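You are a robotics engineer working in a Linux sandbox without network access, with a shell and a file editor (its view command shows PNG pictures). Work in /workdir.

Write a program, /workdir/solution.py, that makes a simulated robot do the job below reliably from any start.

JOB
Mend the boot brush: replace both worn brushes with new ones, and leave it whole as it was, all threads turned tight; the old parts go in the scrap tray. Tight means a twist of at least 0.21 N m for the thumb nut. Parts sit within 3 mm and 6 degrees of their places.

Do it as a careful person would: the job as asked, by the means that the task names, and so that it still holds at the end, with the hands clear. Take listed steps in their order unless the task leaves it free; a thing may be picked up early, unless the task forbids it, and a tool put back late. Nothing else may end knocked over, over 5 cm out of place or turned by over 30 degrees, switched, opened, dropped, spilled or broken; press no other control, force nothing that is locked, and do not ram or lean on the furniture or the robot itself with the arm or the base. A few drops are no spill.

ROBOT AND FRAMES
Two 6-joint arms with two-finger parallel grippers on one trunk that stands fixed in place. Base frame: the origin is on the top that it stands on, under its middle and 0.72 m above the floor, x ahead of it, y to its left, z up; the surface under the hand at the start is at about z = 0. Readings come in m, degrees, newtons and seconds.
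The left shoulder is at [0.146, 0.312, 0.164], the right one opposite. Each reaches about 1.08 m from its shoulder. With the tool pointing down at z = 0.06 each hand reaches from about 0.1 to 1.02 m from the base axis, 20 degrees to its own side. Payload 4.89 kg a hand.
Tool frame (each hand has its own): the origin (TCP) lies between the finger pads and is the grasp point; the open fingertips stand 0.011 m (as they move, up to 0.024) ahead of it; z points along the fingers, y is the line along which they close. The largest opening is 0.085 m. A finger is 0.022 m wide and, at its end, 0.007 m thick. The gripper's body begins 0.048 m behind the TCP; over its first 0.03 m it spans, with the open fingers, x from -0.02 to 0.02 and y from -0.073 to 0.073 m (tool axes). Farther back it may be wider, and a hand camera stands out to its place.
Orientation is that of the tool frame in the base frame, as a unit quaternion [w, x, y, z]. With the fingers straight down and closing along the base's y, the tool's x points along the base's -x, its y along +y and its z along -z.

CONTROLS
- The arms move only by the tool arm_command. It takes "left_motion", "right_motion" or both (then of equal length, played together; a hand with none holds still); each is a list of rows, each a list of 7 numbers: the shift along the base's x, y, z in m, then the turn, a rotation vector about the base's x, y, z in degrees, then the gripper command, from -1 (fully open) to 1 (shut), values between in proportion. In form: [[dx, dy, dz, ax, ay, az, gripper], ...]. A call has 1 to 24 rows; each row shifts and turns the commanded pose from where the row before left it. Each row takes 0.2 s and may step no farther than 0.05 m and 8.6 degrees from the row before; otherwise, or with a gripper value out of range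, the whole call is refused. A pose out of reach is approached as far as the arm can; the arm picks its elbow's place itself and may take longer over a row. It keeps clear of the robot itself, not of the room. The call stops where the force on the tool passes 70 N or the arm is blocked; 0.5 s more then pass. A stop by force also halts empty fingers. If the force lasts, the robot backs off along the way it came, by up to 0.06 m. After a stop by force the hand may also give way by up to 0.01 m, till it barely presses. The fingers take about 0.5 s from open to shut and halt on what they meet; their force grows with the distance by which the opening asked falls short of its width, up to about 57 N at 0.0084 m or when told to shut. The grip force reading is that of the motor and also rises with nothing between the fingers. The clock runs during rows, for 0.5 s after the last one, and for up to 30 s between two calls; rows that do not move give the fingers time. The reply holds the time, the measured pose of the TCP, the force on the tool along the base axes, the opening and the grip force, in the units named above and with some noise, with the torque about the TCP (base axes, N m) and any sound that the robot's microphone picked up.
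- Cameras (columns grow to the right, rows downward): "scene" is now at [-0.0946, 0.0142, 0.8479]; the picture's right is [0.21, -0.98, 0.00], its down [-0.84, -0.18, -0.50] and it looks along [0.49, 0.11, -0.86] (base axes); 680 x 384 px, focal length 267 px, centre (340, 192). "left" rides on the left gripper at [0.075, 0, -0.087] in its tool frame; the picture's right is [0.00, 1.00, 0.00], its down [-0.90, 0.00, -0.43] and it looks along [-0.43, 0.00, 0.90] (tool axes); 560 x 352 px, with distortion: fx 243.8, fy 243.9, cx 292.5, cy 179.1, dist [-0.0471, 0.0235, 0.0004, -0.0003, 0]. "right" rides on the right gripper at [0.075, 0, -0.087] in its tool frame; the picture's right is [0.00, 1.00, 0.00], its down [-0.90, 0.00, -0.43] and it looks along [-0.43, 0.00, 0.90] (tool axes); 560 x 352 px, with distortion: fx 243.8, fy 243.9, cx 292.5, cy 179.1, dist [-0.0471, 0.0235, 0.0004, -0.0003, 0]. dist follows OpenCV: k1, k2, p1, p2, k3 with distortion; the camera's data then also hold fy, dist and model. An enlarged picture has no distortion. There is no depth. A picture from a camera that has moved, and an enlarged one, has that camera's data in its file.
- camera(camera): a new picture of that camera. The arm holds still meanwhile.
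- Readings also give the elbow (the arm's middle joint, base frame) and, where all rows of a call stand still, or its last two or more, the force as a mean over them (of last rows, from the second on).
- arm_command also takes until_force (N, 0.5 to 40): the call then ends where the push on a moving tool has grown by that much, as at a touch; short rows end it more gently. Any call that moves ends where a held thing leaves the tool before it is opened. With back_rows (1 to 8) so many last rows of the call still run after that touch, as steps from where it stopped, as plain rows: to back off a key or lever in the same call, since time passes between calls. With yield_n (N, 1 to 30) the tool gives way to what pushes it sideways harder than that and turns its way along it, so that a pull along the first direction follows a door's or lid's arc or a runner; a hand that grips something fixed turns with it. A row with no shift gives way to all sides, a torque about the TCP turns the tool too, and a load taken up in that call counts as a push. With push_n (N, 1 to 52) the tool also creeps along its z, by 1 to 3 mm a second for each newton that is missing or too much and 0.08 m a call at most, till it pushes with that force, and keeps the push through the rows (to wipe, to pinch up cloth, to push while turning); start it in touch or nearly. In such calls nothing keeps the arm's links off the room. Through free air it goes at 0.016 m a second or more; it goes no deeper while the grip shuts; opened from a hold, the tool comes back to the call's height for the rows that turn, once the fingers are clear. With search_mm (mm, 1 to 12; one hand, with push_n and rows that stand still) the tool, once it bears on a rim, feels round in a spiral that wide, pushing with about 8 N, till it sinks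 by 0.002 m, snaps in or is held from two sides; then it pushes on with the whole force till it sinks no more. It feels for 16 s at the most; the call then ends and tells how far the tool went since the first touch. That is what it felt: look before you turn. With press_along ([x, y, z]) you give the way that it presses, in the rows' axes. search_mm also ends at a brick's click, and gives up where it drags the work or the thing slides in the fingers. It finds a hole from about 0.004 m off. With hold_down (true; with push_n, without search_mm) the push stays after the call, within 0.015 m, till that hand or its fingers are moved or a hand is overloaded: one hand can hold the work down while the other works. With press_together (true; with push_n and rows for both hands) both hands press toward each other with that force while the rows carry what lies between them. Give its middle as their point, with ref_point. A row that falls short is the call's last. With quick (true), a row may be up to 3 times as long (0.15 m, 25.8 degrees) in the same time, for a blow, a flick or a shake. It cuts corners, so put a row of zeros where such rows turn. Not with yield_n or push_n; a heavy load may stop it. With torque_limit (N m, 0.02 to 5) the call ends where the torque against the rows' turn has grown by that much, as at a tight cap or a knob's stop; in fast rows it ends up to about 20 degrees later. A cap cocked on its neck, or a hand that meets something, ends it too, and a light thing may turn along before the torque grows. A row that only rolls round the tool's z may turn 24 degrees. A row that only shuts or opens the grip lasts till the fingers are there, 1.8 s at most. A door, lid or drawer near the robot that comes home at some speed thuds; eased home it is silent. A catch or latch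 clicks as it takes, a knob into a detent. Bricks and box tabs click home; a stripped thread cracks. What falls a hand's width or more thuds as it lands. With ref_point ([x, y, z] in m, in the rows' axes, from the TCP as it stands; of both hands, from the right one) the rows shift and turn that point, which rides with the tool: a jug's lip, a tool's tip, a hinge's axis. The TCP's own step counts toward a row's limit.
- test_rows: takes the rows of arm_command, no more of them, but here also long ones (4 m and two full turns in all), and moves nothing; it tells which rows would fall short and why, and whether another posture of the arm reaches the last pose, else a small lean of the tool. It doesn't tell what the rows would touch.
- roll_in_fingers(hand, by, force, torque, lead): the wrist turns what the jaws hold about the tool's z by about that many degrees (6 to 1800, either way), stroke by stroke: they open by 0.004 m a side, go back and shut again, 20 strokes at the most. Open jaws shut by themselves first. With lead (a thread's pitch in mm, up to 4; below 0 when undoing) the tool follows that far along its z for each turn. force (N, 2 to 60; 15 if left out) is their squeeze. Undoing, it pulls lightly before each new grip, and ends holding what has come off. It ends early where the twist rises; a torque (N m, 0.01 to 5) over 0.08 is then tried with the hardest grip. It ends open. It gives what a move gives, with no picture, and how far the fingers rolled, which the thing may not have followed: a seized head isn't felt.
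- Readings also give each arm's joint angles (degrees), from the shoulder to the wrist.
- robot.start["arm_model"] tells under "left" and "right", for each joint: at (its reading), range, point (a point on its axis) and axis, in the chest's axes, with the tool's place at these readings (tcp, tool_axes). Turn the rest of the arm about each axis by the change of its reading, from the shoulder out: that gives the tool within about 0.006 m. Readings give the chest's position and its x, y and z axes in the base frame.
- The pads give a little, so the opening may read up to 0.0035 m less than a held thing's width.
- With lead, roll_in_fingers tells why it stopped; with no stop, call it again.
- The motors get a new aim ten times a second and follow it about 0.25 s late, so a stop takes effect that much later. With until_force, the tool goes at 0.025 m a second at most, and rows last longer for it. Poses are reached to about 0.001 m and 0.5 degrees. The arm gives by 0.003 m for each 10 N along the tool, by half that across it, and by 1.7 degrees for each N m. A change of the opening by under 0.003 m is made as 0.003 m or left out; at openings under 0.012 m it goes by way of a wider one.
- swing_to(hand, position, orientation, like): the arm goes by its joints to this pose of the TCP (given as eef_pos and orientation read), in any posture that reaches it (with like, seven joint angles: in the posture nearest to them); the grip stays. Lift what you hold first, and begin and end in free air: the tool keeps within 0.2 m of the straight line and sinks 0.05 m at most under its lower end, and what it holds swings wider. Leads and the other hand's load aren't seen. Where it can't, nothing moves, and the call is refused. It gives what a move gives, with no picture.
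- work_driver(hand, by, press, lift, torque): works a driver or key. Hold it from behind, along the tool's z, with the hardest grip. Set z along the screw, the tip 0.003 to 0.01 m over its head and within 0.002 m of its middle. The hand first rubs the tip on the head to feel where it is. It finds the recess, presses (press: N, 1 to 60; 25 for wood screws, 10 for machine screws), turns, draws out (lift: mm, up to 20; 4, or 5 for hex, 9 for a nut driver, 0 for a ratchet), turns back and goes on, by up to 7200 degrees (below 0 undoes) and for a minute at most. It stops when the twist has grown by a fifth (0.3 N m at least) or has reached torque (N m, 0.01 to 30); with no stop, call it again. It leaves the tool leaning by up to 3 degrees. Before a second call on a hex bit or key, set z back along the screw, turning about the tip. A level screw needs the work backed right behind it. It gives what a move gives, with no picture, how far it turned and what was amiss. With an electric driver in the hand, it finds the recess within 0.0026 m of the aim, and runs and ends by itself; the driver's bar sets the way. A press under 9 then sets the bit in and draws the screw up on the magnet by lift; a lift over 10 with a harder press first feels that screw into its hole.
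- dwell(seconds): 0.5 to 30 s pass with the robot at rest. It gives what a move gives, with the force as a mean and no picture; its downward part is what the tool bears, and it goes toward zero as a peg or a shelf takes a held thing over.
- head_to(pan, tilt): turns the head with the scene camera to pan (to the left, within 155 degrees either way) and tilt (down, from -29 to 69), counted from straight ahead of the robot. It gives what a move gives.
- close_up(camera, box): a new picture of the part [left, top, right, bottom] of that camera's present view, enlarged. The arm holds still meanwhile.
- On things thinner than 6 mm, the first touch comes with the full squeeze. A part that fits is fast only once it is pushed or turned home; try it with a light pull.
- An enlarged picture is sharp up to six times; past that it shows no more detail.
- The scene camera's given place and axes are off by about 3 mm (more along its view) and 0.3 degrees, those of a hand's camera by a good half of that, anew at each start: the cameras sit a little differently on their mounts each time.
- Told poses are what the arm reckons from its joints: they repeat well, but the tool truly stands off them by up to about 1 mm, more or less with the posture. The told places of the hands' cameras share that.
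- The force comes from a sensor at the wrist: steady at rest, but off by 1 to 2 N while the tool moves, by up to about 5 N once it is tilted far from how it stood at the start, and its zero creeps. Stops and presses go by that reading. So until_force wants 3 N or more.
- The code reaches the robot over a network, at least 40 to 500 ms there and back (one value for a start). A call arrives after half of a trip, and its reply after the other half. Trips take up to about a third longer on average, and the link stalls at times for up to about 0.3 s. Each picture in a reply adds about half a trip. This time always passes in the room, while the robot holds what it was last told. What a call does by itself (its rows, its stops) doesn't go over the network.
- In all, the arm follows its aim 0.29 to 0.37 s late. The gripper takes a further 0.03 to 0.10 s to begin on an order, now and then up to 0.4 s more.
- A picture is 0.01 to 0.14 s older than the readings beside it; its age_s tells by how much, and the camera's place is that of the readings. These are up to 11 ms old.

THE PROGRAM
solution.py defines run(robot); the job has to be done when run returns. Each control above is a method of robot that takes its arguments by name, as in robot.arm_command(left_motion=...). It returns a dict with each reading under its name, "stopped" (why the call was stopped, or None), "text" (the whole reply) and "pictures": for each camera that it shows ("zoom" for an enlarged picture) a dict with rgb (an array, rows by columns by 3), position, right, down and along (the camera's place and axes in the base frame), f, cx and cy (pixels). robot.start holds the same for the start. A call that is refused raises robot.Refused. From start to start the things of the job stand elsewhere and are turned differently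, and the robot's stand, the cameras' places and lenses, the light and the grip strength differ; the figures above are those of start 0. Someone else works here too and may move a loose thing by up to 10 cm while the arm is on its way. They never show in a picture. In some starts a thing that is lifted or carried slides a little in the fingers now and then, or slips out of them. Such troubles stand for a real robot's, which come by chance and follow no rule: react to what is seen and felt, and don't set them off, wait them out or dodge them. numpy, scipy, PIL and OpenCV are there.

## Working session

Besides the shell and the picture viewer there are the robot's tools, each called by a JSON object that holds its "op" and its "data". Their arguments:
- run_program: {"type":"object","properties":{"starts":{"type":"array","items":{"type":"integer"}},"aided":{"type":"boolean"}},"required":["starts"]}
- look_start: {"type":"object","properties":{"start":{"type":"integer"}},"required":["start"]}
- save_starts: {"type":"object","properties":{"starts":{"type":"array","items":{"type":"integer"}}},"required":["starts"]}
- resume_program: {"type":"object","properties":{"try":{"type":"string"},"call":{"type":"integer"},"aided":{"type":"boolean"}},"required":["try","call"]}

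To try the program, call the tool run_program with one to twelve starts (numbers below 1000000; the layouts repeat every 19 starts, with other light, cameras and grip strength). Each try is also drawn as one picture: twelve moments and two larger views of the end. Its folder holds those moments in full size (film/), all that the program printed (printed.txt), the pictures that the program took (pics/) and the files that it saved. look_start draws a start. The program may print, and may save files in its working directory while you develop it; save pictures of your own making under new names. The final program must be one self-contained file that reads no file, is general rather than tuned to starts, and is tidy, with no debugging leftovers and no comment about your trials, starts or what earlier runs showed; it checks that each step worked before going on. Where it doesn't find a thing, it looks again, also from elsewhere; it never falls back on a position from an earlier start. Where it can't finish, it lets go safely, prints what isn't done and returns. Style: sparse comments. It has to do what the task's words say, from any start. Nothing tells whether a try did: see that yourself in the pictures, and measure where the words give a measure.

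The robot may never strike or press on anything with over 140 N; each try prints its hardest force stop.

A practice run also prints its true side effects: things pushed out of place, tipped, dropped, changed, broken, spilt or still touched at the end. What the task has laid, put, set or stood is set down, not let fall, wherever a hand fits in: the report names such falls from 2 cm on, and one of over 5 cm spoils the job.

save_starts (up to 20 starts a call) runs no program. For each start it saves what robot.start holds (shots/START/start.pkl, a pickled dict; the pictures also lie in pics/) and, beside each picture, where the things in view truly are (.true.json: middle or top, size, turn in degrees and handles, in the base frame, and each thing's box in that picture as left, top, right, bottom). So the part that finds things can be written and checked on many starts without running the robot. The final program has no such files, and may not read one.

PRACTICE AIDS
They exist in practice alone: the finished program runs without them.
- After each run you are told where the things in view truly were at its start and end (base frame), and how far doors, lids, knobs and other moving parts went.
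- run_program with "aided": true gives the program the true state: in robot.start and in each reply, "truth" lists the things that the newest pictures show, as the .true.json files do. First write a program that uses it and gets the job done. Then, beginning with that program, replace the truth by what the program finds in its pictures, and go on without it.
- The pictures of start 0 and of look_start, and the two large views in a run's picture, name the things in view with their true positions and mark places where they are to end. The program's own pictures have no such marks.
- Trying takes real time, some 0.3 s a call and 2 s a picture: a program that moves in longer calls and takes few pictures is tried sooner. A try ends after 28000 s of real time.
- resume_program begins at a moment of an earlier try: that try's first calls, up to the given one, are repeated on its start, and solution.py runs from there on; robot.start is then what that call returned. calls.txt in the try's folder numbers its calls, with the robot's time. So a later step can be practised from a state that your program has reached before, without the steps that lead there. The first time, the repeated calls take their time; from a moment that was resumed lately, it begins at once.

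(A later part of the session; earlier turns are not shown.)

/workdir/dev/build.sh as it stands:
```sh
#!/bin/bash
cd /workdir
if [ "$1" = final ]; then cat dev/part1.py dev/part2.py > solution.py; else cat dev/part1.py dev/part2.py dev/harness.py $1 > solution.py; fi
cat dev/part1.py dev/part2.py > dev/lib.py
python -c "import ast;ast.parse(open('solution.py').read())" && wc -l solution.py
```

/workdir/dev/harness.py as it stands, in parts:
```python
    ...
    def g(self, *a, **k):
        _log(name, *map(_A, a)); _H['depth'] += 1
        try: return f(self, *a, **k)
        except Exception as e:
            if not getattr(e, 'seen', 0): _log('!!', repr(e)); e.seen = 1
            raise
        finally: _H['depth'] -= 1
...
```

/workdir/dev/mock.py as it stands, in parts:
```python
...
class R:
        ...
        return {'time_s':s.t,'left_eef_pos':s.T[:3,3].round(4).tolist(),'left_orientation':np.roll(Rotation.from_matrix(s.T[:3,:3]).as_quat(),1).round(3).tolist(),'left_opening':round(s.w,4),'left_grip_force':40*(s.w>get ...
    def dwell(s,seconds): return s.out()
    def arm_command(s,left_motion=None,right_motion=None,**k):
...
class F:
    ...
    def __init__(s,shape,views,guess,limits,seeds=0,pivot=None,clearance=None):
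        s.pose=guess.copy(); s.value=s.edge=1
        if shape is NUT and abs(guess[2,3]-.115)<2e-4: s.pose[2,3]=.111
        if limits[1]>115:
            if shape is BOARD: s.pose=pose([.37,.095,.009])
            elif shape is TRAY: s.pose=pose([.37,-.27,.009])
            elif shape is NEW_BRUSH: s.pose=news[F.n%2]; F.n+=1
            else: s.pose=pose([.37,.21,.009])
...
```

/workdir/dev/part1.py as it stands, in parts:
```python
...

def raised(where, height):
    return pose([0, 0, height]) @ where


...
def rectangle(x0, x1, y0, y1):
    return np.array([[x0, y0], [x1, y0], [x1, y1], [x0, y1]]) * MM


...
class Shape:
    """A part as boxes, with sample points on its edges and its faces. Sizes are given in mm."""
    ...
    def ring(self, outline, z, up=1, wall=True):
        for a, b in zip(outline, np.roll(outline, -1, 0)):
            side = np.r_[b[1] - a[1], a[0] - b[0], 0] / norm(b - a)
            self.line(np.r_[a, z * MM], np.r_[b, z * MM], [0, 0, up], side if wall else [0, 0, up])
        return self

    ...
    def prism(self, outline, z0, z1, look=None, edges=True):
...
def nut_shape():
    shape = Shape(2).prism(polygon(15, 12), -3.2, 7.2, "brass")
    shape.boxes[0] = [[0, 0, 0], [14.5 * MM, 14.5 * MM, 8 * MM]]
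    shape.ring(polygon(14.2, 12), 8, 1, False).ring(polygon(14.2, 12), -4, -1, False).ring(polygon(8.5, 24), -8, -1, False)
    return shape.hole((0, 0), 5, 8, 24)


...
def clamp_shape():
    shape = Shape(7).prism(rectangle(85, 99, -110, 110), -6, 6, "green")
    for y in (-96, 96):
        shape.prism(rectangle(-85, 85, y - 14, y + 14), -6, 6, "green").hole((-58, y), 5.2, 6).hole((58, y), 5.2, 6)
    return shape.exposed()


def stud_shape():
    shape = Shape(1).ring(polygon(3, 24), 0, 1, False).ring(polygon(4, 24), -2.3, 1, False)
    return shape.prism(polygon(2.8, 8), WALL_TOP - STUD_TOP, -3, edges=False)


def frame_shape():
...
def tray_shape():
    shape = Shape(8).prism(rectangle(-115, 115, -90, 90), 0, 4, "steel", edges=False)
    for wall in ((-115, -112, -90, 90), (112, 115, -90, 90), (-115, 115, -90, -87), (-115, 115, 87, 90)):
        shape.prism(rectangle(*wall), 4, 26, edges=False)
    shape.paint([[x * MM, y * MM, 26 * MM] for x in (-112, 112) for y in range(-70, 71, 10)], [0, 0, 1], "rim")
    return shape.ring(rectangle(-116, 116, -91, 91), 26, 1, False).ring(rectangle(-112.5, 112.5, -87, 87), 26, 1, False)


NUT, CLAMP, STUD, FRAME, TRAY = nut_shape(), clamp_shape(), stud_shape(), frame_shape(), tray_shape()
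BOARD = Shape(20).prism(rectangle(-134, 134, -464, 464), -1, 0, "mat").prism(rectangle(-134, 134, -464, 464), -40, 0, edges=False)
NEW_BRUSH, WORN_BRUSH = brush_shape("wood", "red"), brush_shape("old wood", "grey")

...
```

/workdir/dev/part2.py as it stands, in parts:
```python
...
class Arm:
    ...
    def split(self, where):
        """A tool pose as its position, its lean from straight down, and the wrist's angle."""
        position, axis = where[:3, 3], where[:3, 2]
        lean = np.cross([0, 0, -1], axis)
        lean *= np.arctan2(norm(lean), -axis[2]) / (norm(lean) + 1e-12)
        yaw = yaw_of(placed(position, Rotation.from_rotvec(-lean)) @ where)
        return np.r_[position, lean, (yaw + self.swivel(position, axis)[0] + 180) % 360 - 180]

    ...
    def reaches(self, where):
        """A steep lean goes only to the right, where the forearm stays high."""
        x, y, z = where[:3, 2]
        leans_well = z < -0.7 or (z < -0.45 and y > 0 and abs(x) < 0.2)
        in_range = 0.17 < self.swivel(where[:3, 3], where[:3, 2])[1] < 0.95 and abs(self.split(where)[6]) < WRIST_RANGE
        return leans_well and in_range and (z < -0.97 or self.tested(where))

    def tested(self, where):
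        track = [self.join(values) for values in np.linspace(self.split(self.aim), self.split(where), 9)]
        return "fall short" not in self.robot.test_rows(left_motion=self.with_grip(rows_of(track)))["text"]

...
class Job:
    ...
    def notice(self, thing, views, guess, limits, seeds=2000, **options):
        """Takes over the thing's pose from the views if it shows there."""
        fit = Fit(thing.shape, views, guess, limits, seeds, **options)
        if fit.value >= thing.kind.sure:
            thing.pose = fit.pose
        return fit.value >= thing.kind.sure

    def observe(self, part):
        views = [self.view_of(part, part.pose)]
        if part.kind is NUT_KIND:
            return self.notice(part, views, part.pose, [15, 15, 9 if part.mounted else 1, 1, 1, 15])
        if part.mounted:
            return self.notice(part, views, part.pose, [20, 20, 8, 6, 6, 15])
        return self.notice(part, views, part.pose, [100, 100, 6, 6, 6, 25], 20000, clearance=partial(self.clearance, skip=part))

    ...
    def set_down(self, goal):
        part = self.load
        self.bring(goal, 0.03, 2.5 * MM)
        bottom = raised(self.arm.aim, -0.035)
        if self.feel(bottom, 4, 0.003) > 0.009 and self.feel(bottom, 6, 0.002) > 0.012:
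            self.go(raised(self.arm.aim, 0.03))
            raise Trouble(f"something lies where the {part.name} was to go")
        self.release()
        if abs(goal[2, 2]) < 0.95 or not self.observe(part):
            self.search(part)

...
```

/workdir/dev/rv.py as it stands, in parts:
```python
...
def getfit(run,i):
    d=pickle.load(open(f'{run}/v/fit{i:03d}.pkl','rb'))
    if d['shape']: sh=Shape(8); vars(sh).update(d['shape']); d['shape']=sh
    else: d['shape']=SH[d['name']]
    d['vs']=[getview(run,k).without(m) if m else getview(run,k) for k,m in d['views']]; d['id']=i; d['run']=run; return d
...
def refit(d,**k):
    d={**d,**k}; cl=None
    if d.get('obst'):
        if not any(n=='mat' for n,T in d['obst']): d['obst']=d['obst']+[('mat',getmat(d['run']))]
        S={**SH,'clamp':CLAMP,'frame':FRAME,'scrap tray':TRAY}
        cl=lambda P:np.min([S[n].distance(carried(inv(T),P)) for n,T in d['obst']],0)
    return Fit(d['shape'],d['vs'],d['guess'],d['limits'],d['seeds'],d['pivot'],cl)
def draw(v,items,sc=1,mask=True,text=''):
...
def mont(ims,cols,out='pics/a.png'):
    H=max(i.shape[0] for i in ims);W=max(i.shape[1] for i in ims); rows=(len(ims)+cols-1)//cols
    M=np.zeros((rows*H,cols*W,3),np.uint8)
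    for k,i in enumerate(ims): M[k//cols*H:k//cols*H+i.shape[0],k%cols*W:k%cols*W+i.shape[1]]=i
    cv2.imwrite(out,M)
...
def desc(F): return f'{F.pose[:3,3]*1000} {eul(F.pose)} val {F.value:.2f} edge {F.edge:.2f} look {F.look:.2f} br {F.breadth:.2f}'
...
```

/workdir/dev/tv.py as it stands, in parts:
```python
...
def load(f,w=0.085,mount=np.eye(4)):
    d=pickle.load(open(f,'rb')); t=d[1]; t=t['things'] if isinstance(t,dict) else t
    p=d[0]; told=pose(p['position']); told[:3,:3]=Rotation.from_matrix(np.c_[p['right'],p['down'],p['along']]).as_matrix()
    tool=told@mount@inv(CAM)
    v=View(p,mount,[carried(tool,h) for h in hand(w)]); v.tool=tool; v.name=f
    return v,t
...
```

```bash
cd /workdir && python - <<'P'
def rep(s,a,b):
    assert s.count(a)==1,(s.count(a),a); return s.replace(a,b)
p=open('dev/part1.py').read()
p=rep(p,'''BOARD = Shape(20).prism(rectangle(-134, 134, -464, 464), -1, 0, "mat").prism(rectangle(-134, 134, -464, 464), -40, 0, edges=False)
''','')
p=rep(p,'''NUT, CLAMP, STUD, FRAME, TRAY = nut_shape(), clamp_shape(), stud_shape(), frame_shape(), tray_shape()
''','''def board_shape():
    outline = rectangle(-134, 134, -464, 464)
    return Shape(20).prism(outline, -1, 0, "mat").prism(outline * 0.99, -40, -1, edges=False)


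NUT, CLAMP, STUD, FRAME, TRAY, BOARD = nut_shape(), clamp_shape(), stud_shape(), frame_shape(), tray_shape(), board_shape()
''')
p=rep(p,'''    return Shape(20).prism(outline, -1, 0, "mat").prism(outline * 0.99, -40, -1, edges=False)
''','''    return Shape(20).prism(outline, -20, 0, "mat", edges=False).ring(outline, 0).ring(outline, -1)
''')
open('dev/part1.py','w').write(p)
P
dev/build.sh; grep -h 'FIT.* mat ' runs/01[56]*/log.txt | cut -c1-110 | head -8; cat > dev/t13.py <<'P'
from rv import *
for run in sorted(glob.glob('runs/01[56]*')):
    d=getfit(run,1); print(run,d['name'],desc(refit(d)))
ims=[]
for f in (46,47,53,71):
    d=getfit('runs/016_start26',f); g=d['guess'].copy(); print(f,d['value'],d['pose'][:3,3]*1000,g[:3,3]*1000)
    for lim in (9,1,0):
        F=refit(d,limits=[15,15,lim,1,1,15]); print('   ',lim,desc(F))
    ims.append(draw(d['vs'][0],[(NUT,F.pose)]))
mont(ims,2)
P
python dev/t13.py
```

```text
1377 solution.py
[  15.6|   18|c8]     FIT1 v[1, 2] mat [366.6  96.3   9. ][ 0.   0.  -0.1] val 0.96 e 0.74 l 0.45 
[  14.2|   15|c7]     FIT1 v[1, 2] mat [372.3  90.6   9. ][0.  0.  0.2] val 1.01 e 0.76 l 0.50 
[  16.7|   18|c8]     FIT1 v[1, 2] mat [370.4  95.2   9. ][ 0.   0.  -0.1] val 0.94 e 0.68 l 0.51 
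[  14.0|   14|c7]     FIT1 v[1, 2] mat [368.2  94.7   9. ][0.  0.  0.1] val 1.06 e 0.82 l 0.47 
[  14.8|   16|c8]     FIT1 v[1, 2] mat [369.   92.2   9. ][0. 0. 0.] val 1.09 e 0.87 l 0.44 
[  14.7|   16|c8]     FIT1 v[1, 2] mat [366.3  95.9   9. ][0.  0.  0.1] val 1.14 e 0.90 l 0.47 
[  14.9|   17|c7]     FIT1 v[1, 2] mat [371.1  90.6   9. ][ 0.   0.  -0.1] val 0.89 e 0.63 l 0.51 
[  17.5|   17|c8]     FIT1 v[1, 2] mat [368.2  99.7   9. ][0.  0.  0.1] val 1.05 e 0.80 l 0.49 
runs/015_start20 mat [366.59  96.25   9.  ] [ 0.    0.   -0.12] val 0.96 edge 0.74 look 0.45 br 0.16
runs/015_start21 mat [372.2   90.27   9.  ] [0.   0.   0.22] val 1.04 edge 0.78 look 0.50 br 0.12
runs/015_start22 mat [370.38  95.     9.  ] [ 0.    0.   -0.08] val 0.97 edge 0.72 look 0.51 br 0.14
runs/015_start23 mat [368.11  95.18   9.  ] [0.   0.   0.09] val 1.11 edge 0.88 look 0.47 br 0.13
runs/016_start24 mat [369.02  92.14   9.  ] [-0.    0.    0.03] val 1.09 edge 0.87 look 0.44 br 0.11
runs/016_start25 mat [366.25  95.72   9.  ] [0.   0.   0.08] val 1.14 edge 0.90 look 0.48 br 0.12
runs/016_start26 mat [370.89  90.51   9.  ] [ 0.    0.   -0.13] val 0.92 edge 0.66 look 0.51 br 0.12
runs/016_start27 mat [368.19  99.68   9.  ] [0.   0.   0.06] val 1.06 edge 0.81 look 0.49 br 0.16
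46 0.8933942412155089 [375.4  -29.22  23.49] [371.   -28.67  23.12]
    9 [375.33 -29.37  23.68] [-90.22  44.42  -0.16] val 0.91 edge 0.44 look 0.92 br 0.34
    1 [375.04 -29.18  23.38] [-90.4   44.47  -1.59] val 0.89 edge 0.44 look 0.91 br 0.34
    0 [375.33 -29.01  23.12] [-90.54  44.41  -0.25] val 0.91 edge 0.45 look 0.92 br 0.34
47 0.8183416863007069 [374.84 -27.6   25.65] [375.4  -29.22  23.49]
    9 [374.84 -27.61  25.62] [-90.36  44.37  -0.57] val 0.81 edge 0.56 look 0.51 br 0.27
    1 [374.71 -28.48  23.55] [-90.06  44.39   0.1 ] val 0.79 edge 0.51 look 0.56 br 0.25
    0 [374.78 -28.52  23.49] [-90.05  44.39   0.14] val 0.78 edge 0.49 look 0.58 br 0.23
53 0.809740036205493 [376.94 -28.62  25.84] [376.37 -29.6   28.16]
    9 [376.86 -29.54  23.62] [-90.22  44.26   0.23] val 0.79 edge 0.50 look 0.58 br 0.25
    1 [376.94 -27.86  27.62] [-91.12  44.3   -0.66] val 0.75 edge 0.49 look 0.51 br 0.24
    0 [376.95 -27.63  28.16] [-91.14  44.33  -0.58] val 0.71 edge 0.46 look 0.49 br 0.22
71 1.0635368043257512 [406.4  -30.09  23.48] [406.9 -30.4  22.7]
    9 [406.4  -30.09  23.48] [-91.33  77.84  -2.04] val 1.06 edge 0.78 look 0.56 br 0.30
    1 [406.38 -30.23  23.18] [-91.05  77.86  -1.8 ] val 1.06 edge 0.78 look 0.56 br 0.30
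    0 [406.33 -30.44  22.7 ] [-90.56  77.83  -1.38] val 1.02 edge 0.73 look 0.57 br 0.29
```

View /workdir/pics/a.png

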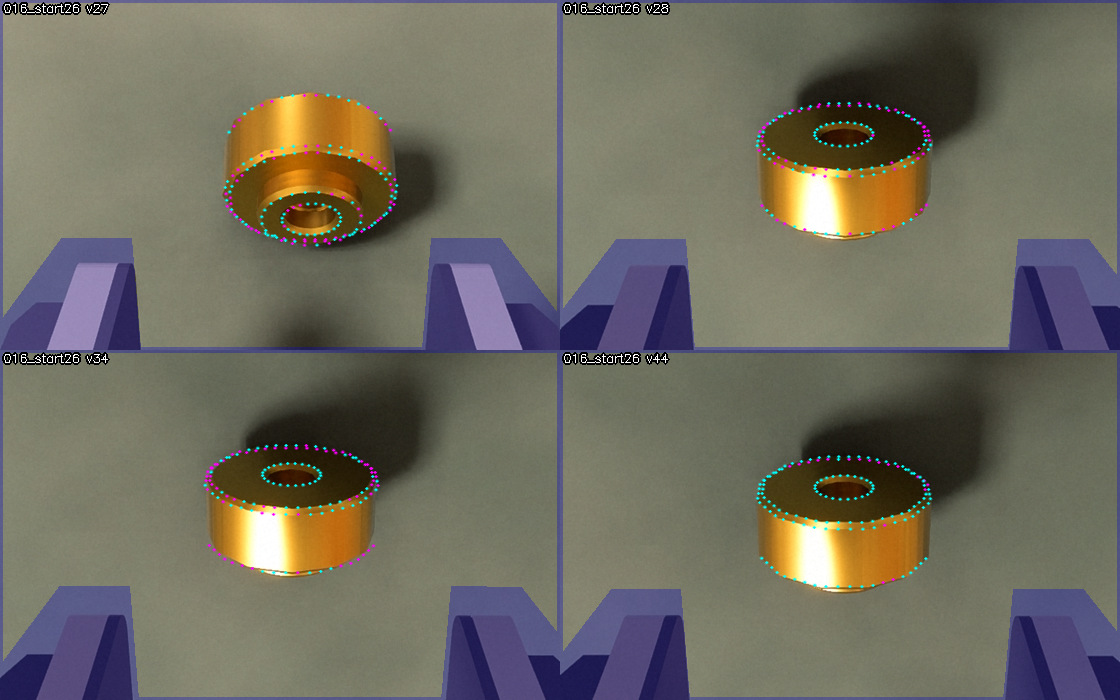

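```bash
cd /workdir && python - <<'P'
def rep(s,a,b):
    assert s.count(a)==1,(s.count(a),a); return s.replace(a,b)
p=open('dev/part2.py').read()
p=rep(p,'''            return self.notice(part, views, part.pose, [15, 15, 9 if part.mounted else 1, 1, 1, 15])
''','''            return self.notice(part, views, part.pose, [15, 15, 9, 1, 1, 15] if is_level(part.pose) else [15, 15, 1, 10, 10, 15])
''')
p=rep(p,"if abs(goal[2, 2]) < 0.95 or not self.observe(part):","if not (is_level(goal) and self.observe(part)):")
p=rep(p,"(z < -0.97 or self.tested(where))","(is_level(where) or self.tested(where))")
open('dev/part2.py','w').write(p)
p=open('dev/part1.py').read()
p=rep(p,'''def raised(where, height):''','''def is_level(where):
    return abs(where[2, 2]) > 0.98


def raised(where, height):''')
open('dev/part1.py','w').write(p)
p=open('dev/mock.py').read()
p=rep(p,"    def dwell(s,seconds)","    def test_rows(s,**k): return {'text':''}\n    def dwell(s,seconds)")
p=rep(p,"s.value=s.edge=1","s.value=s.edge=s.breadth=1")
open('dev/mock.py','w').write(p)
P
dev/build.sh; for s in 0 1 2 3 4 5 6 7 8 9 10 11 12 13 14 15 16 17 18; do echo $s; done | xargs -P2 -I{} sh -c 'python dev/mock.py {} 2>&1 | tail -2 | tr "\n" " "; echo'
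```

```text
1381 solution.py
The boot brush is mended. 1 sim 1051.4000000000594 cpu 8.449735164642334 calls 438 
The boot brush is mended. 0 sim 1064.8000000000613 cpu 9.485668182373047 calls 440 
The boot brush is mended. 2 sim 1067.2000000000617 cpu 8.755265951156616 calls 440 
The boot brush is mended. 3 sim 1059.6000000000606 cpu 8.094810962677002 calls 435 
The boot brush is mended. 5 sim 1059.80000000006 cpu 8.762367486953735 calls 440 
The boot brush is mended. 4 sim 1067.6000000000618 cpu 9.247558832168579 calls 439 
The boot brush is mended. 7 sim 1049.800000000059 cpu 8.082576274871826 calls 436 
The boot brush is mended. 6 sim 1055.6000000000595 cpu 8.371399164199829 calls 438 
The boot brush is mended. 9 sim 1051.0000000000591 cpu 8.595113515853882 calls 439 
The boot brush is mended. 8 sim 1060.6000000000606 cpu 9.25805401802063 calls 438 
The boot brush is mended. 11 sim 1052.8000000000595 cpu 8.714599132537842 calls 439 
The boot brush is mended. 10 sim 1060.6000000000606 cpu 10.357691526412964 calls 439 
The boot brush is mended. 12 sim 1053.4000000000597 cpu 9.012943029403687 calls 436 
The boot brush is mended. 13 sim 1050.600000000059 cpu 9.003437519073486 calls 438 
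The boot brush is mended. 14 sim 1053.6000000000595 cpu 8.937484979629517 calls 439 
The boot brush is mended. 15 sim 1061.2000000000605 cpu 9.01827096939087 calls 439 
The boot brush is mended. 17 sim 1062.800000000061 cpu 8.550745010375977 calls 439 
The boot brush is mended. 16 sim 1091.8000000000643 cpu 10.242091417312622 calls 451 
The boot brush is mended. 18 sim 1061.2000000000608 cpu 9.703253746032715 calls 439 
```

```bash
cd /workdir && cat > dev/t13.py <<'P'
from rv import *
for run in sorted(glob.glob('runs/015*')):
    out=[]
    for f in sorted(glob.glob(run+'/v/fit*.pkl')):
        d=pickle.load(open(f,'rb'))
        if d.get('obst'):
            d=getfit(run,int(f[-7:-4])); F=refit(d); out.append(f"{d['name'][:4]} {d['value']:.2f}>{F.value:.2f}({F.edge+.5*F.look-F.value:.2f})")
    print(run,*out)
P
python dev/t13.py; dev/build.sh final; python -m pyflakes solution.py 2>&1 | head
```

```text
runs/015_start20 clam 1.23>1.23(0.00) worn 1.15>1.15(0.00) worn 1.23>1.23(0.00) new  1.33>1.33(0.00) new  1.32>1.32(0.00) clam 1.20>1.20(0.00)
runs/015_start21 clam 1.22>1.22(0.00) worn 1.23>1.23(0.00) worn 1.24>1.24(0.00) new  1.33>1.33(0.00) new  1.28>1.28(0.00) clam 1.18>1.18(0.00)
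runs/015_start22 clam 1.26>1.26(0.00) worn 1.26>1.26(0.00) worn 1.27>1.26(0.00) new  1.39>1.39(0.00) new  1.28>1.28(0.00) clam 1.21>1.21(0.00)
runs/015_start23 clam 1.24>1.24(0.00) worn 1.19>1.19(0.00) worn 1.19>1.19(0.00) new  1.31>1.30(0.00) new  1.31>1.31(0.00) new  1.19>1.19(0.00) clam 1.20>1.20(0.00) worn 1.12>1.12(0.00) worn 1.12>1.11(0.01) new  1.12>1.12(0.00) new  1.31>1.31(0.00) new  1.21>1.20(0.00) clam 1.20>1.20(0.00) worn 1.14>1.14(0.00) worn 1.07>1.07(0.00) new  1.14>1.14(0.00) new  1.34>1.34(0.00) new  1.19>1.19(0.00) clam 1.20>1.20(0.00) worn 1.15>1.15(0.00) worn 1.10>1.10(0.00) new  1.09>1.09(0.00) new  1.21>1.21(0.00) new  1.21>1.21(0.00) clam 1.20>1.20(0.00) worn 1.27>1.27(0.00) worn 1.06>1.06(0.00) new  1.13>1.13(0.00) new  1.33>1.33(0.00) new  1.17>1.17(0.00)
1298 solution.py
python3.13: No module named pyflakes
```

{"op": "run_program", "data": {"starts": [28,29,30,31]}}

```text
start 28: the program ran to its end; ended at 1397 s after 698 calls; force stops 0; side effects: none; picture: runs/017_start28/film.png
truly, at the start (base frame, m): boot brush frame middle [0.37, 0.21, 0.063], turned -90.0 degrees; new brush middle [0.413, 0.57, 0.026], turned 113.0 degrees; new brush middle [0.42, 0.398, 0.026], turned -73.0 degrees; clamp frame middle [0.377, 0.21, 0.097], turned -90.0 degrees; thumb nut middle [0.312, 0.306, 0.111], turned -90.0 degrees; thumb nut middle [0.428, 0.306, 0.111], turned -90.0 degrees; thumb nut middle [0.312, 0.114, 0.111], turned -90.0 degrees; thumb nut middle [0.428, 0.114, 0.111], turned -90.0 degrees; worn brush middle [0.37, 0.292, 0.074], turned -90.0 degrees; worn brush middle [0.37, 0.128, 0.074], turned 90.0 degrees; scrub scrap top [0.37, -0.27, 0.013], turned -90.0 degrees; repair work board middle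 [0.37, 0.095, 0.005], turned -90.0 degrees; boot brush leaflet middle [0.65, 0.095, 0.133], turned -90.0 degrees; scrap tray middle [0.37, -0.27, 0.022], turned -90.0 degrees
truly, at the end (base frame, m): boot brush frame middle [0.371, 0.21, 0.063], turned -90.0 degrees; new brush middle [0.372, 0.291, 0.074], turned -90.0 degrees; clamp frame middle [0.378, 0.209, 0.097], turned -90.0 degrees; thumb nut middle [0.313, 0.306, 0.111], turned 167.0 degrees; worn brush middle [0.373, -0.234, 0.03], turned -90.0 degrees; worn brush middle [0.372, -0.309, 0.03], turned 90.0 degrees; scrub scrap top [0.371, -0.27, 0.013], turned -90.0 degrees; scrap tray middle [0.371, -0.27, 0.022], turned -90.0 degrees; welcome tray middle [0.64, -0.335, 0.014], turned 0.0 degrees; entrance door lever middle [0.767, -0.241, 0.36], turned to -0.0 degrees (shut 0.0, open 35.0); repair work board middle [0.371, 0.095, 0.005], turned -90.0 degrees; boot brush leaflet middle [0.65, 0.095, 0.133], turned -90.0 degrees
truly, parts that move: entrance door lever turns from 0 (shut) to 35 (open) degrees: -0 at the start, -0 to -0 on the way, -0 at the end
Trying again: the worn brush slipped out of the fingers.
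Trying again: the thumb nut slipped out of the fingers.
The boot brush is mended.

start 29: the program ran to its end; ended at 1441 s after 645 calls; force stops 0; side effects: none; picture: runs/017_start29/film.png
truly, at the start (base frame, m): boot brush frame middle [0.37, 0.21, 0.063], turned -90.0 degrees; new brush middle [0.401, 0.505, 0.026], turned -96.0 degrees; new brush middle [0.37, 0.418, 0.026], turned -90.0 degrees; clamp frame middle [0.377, 0.21, 0.097], turned -90.0 degrees; thumb nut middle [0.312, 0.306, 0.111], turned -90.0 degrees; thumb nut middle [0.428, 0.306, 0.111], turned -90.0 degrees; thumb nut middle [0.312, 0.114, 0.111], turned -90.0 degrees; thumb nut middle [0.428, 0.114, 0.111], turned -90.0 degrees; worn brush middle [0.37, 0.292, 0.074], turned -90.0 degrees; worn brush middle [0.37, 0.128, 0.074], turned 90.0 degrees; scrub scrap top [0.37, -0.27, 0.013], turned -90.0 degrees; boot brush leaflet middle [0.65, 0.095, 0.133], turned -90.0 degrees; repair work board middle [0.37, 0.095, 0.005], turned -90.0 degrees; entrance door lever middle [0.767, -0.241, 0.36], turned to -0.0 degrees (shut 0.0, open 35.0); scrap tray middle [0.37, -0.27, 0.022], turned -90.0 degrees
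truly, at the end (base frame, m): boot brush frame middle [0.369, 0.209, 0.063], turned -90.0 degrees; new brush middle [0.369, 0.292, 0.074], turned -90.0 degrees; clamp frame middle [0.376, 0.209, 0.097], turned -90.0 degrees; thumb nut middle [0.311, 0.306, 0.111], turned -42.0 degrees; worn brush middle [0.371, -0.231, 0.03], turned -90.0 degrees; worn brush middle [0.37, -0.308, 0.03], turned 90.0 degrees; scrub scrap top [0.37, -0.271, 0.013], turned -90.0 degrees; scrap tray middle [0.37, -0.271, 0.022], turned -90.0 degrees; welcome tray middle [0.64, -0.335, 0.014], turned 0.0 degrees; repair work board middle [0.37, 0.095, 0.005], turned -90.0 degrees; entrance door lever middle [0.767, -0.241, 0.36], turned to -0.0 degrees (shut 0.0, open 35.0); boot brush leaflet middle [0.65, 0.095, 0.133], turned -90.0 degrees
truly, parts that move: entrance door lever turns from 0 (shut) to 35 (open) degrees: -0 at the start, -0 to -0 on the way, -0 at the end
Trying again: the studs aren't where they were.
The boot brush is mended.

start 30: the program ran to its end; ended at 1466 s after 726 calls; force stops 0; side effects: none; picture: runs/017_start30/film.png
truly, at the start (base frame, m): boot brush frame middle [0.37, 0.21, 0.063], turned -90.0 degrees; new brush middle [0.299, 0.577, 0.025], turned 161.0 degrees; new brush middle [0.405, 0.413, 0.026], turned -73.0 degrees; clamp frame middle [0.377, 0.21, 0.097], turned -90.0 degrees; thumb nut middle [0.312, 0.306, 0.111], turned -90.0 degrees; thumb nut middle [0.428, 0.306, 0.111], turned -90.0 degrees; thumb nut middle [0.312, 0.114, 0.111], turned -90.0 degrees; thumb nut middle [0.428, 0.114, 0.111], turned -90.0 degrees; worn brush middle [0.37, 0.292, 0.074], turned -90.0 degrees; worn brush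 middle [0.37, 0.128, 0.074], turned 90.0 degrees; scrub scrap top [0.37, -0.27, 0.013], turned -90.0 degrees; boot brush leaflet middle [0.656, 0.11, 0.133], turned -90.0 degrees; repair work board middle [0.37, 0.095, 0.005], turned -90.0 degrees; entrance door lever middle [0.767, -0.241, 0.36], turned to -0.0 degrees (shut 0.0, open 35.0); scrap tray middle [0.37, -0.27, 0.022], turned -90.0 degrees
truly, at the end (base frame, m): boot brush frame middle [0.371, 0.21, 0.063], turned -90.0 degrees; new brush middle [0.371, 0.292, 0.074], turned -90.0 degrees; clamp frame middle [0.378, 0.21, 0.097], turned -90.0 degrees; thumb nut middle [0.313, 0.306, 0.111], turned -165.0 degrees; worn brush middle [0.372, -0.233, 0.03], turned -90.0 degrees; worn brush middle [0.373, -0.308, 0.03], turned 90.0 degrees; scrub scrap top [0.371, -0.27, 0.013], turned -90.0 degrees; scrap tray middle [0.371, -0.27, 0.022], turned -90.0 degrees; welcome tray middle [0.64, -0.335, 0.014], turned 0.0 degrees; repair work board middle [0.371, 0.095, 0.005], turned -90.0 degrees; entrance door lever middle [0.767, -0.241, 0.36], turned to -0.0 degrees (shut 0.0, open 35.0); boot brush leaflet middle [0.656, 0.11, 0.133], turned -90.0 degrees
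truly, parts that move: entrance door lever turns from 0 (shut) to 35 (open) degrees: -0 at the start, -0 to -0 on the way, -0 at the end
Trying again: the studs aren't where they were.
Trying again: the studs aren't where they were.
The boot brush is mended.

start 31: the program ran to its end; ended at 1580 s after 849 calls; force stops 0; side effects: none; picture: runs/017_start31/film.png
truly, at the start (base frame, m): boot brush frame middle [0.37, 0.21, 0.063], turned -90.0 degrees; new brush middle [0.355, 0.583, 0.024], turned 14.0 degrees; new brush middle [0.363, 0.415, 0.026], turned 116.0 degrees; clamp frame middle [0.377, 0.21, 0.097], turned -90.0 degrees; thumb nut middle [0.312, 0.306, 0.111], turned -90.0 degrees; thumb nut middle [0.428, 0.306, 0.111], turned -90.0 degrees; thumb nut middle [0.312, 0.114, 0.111], turned -90.0 degrees; thumb nut middle [0.428, 0.114, 0.111], turned -90.0 degrees; worn brush middle [0.37, 0.292, 0.074], turned -90.0 degrees; worn brush middle [0.37, 0.128, 0.074], turned 90.0 degrees; scrub scrap top [0.37, -0.27, 0.013], turned -90.0 degrees; repair work board middle [0.37, 0.095, 0.005], turned -90.0 degrees; boot brush leaflet middle [0.656, 0.118, 0.133], turned -90.0 degrees
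truly, at the end (base frame, m): boot brush frame middle [0.369, 0.209, 0.063], turned -90.0 degrees; new brush middle [0.369, 0.127, 0.074], turned 90.0 degrees; new brush middle [0.37, 0.291, 0.074], turned -90.0 degrees; clamp frame middle [0.375, 0.209, 0.097], turned -90.0 degrees; thumb nut middle [0.311, 0.305, 0.111], turned 164.0 degrees; worn brush middle [0.371, -0.235, 0.03], turned -90.0 degrees; worn brush middle [0.373, -0.31, 0.03], turned 90.0 degrees; scrub scrap top [0.37, -0.271, 0.013], turned -90.0 degrees; scrap tray middle [0.37, -0.271, 0.022], turned -90.0 degrees; welcome tray middle [0.64, -0.335, 0.014], turned 0.0 degrees; repair work board middle [0.37, 0.095, 0.005], turned -90.0 degrees; entrance door lever middle [0.767, -0.241, 0.36], turned to -0.0 degrees (shut 0.0, open 35.0); boot brush leaflet middle [0.656, 0.118, 0.133], turned -90.0 degrees
truly, parts that move: folding table key drawer slides from 0 (shut) to 456 (open) mm: 0 at the start, 0 to 0 on the way, 0 at the end; entrance door lever turns from 0 (shut) to 35 (open) degrees: -0 at the start, -0 to -0 on the way, -0 at the end
Trying again: the studs aren't where they were.
Trying again: the clamp doesn't go on.
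The boot brush is mended.
```

View /workdir/runs/017_start31/film.png

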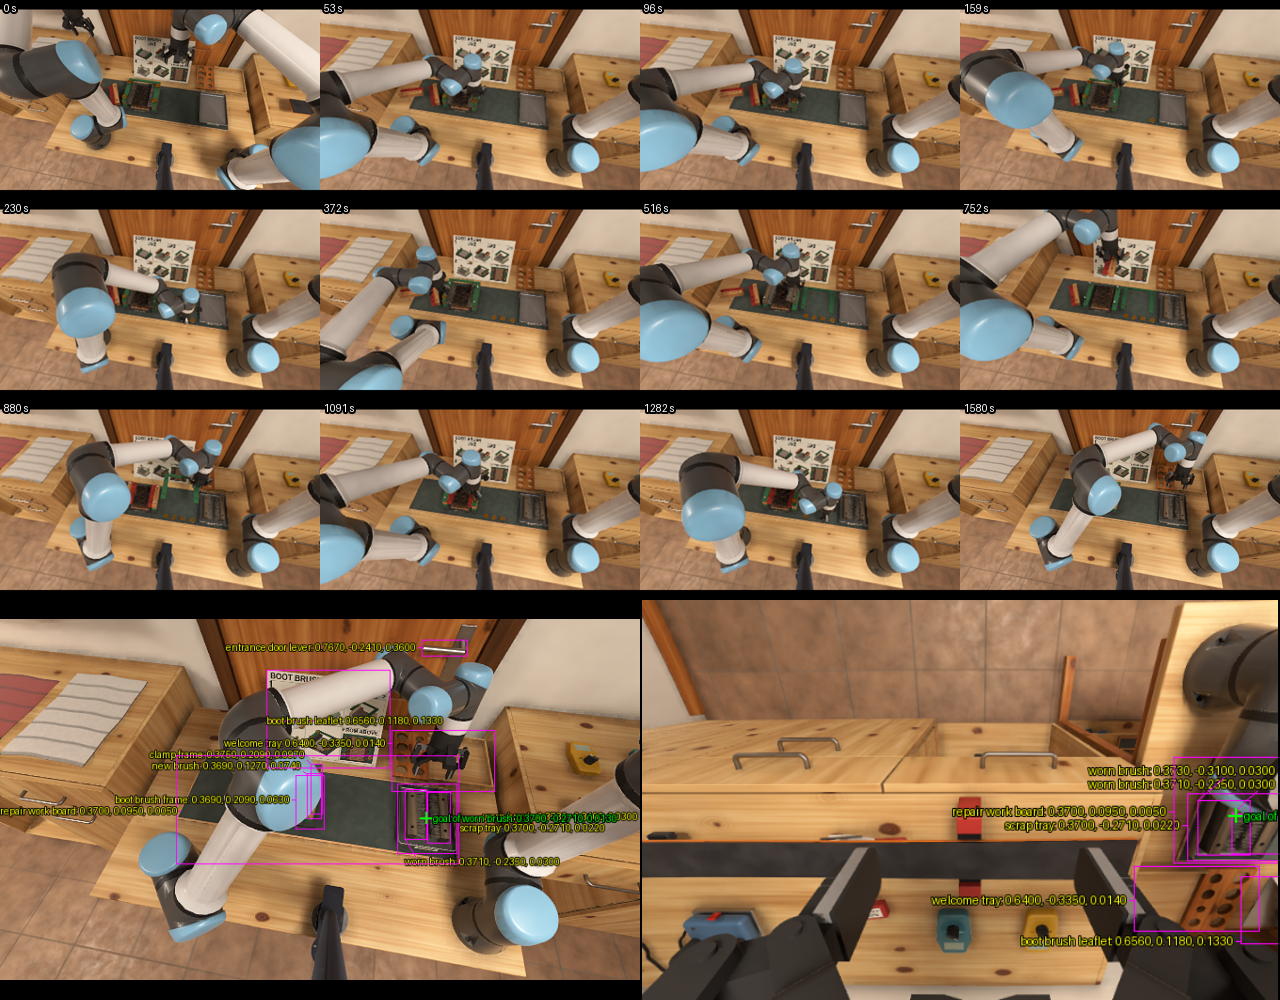

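```bash
cd /workdir; ls runs/017_start29 runs/017_start29/film; ls runs/017_start29/pics | wc -l; ls runs/017_start29/pics | tail -4; sed -n '300,306p' runs/017_start29/calls.txt | cut -c1-250
```

```text
runs/017_start29:
calls.txt
film
film.png
pics
printed.txt
solution.py

runs/017_start29/film:
00_0s.png
01_40s.png
02_100s.png
03_154s.png
04_229s.png
05_323s.png
06_504s.png
07_700s.png
08_866s.png
09_1015s.png
10_1251s.png
11_1441s.png
258
702_left.json
702_left.png
704_left.json
704_left.png
300 675.6 s camera
301 678.4 s arm_command
302 678.6 s camera
303 681.9 s arm_command
304 683.7 s arm_command
305 684.8 s arm_command
306 685.1 s camera
```

```bash
cd /workdir && cat > dev/zooms.py <<'P'
import sys,glob,json,cv2,numpy as np
sys.path.insert(0,'/workdir/dev')
from rv import mont
ims=[]
for run in sys.argv[1:]:
    for f in sorted(glob.glob(f'runs/{run}/pics/*_zoom.json')):
        j=json.load(open(f)); p=np.array(j['position']); a=np.array(j['along'])
        if abs(p[2]-0.266)<0.006:
            im=cv2.imread(f[:-5]+'.png'); im=cv2.resize(im,None,fx=.4,fy=.4,interpolation=cv2.INTER_AREA)
            cv2.putText(im,run[-2:]+' '+f.split('/')[-1][:3]+' %.0f %.0f'%tuple(p[:2]*1000),(2,12),0,.4,(0,0,0),3);cv2.putText(im,run[-2:]+' '+f.split('/')[-1][:3]+' %.0f %.0f'%tuple(p[:2]*1000),(2,12),0,.4,(255,255,255),1); ims.append(im)
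print(len(ims)); mont(ims,8)
P
python dev/zooms.py 017_start29 017_start30 017_start31; cat runs/017_start29/pics/702_left.json | head -c 600
```

```text
138
{"position": [0.369, -0.2406, 0.2992], "right": [-0.0025, 1.0, 0.0021], "down": [0.9835, 0.0021, 0.1807], "along": [0.1807, 0.0025, -0.9835], "f": 243.8, "cx": 292.5, "cy": 179.1, "fy": 243.9, "dist": [-0.0471, 0.0235, 0.0004, -0.0003, 0], "model": "radial", "age_s": 0.092}
```

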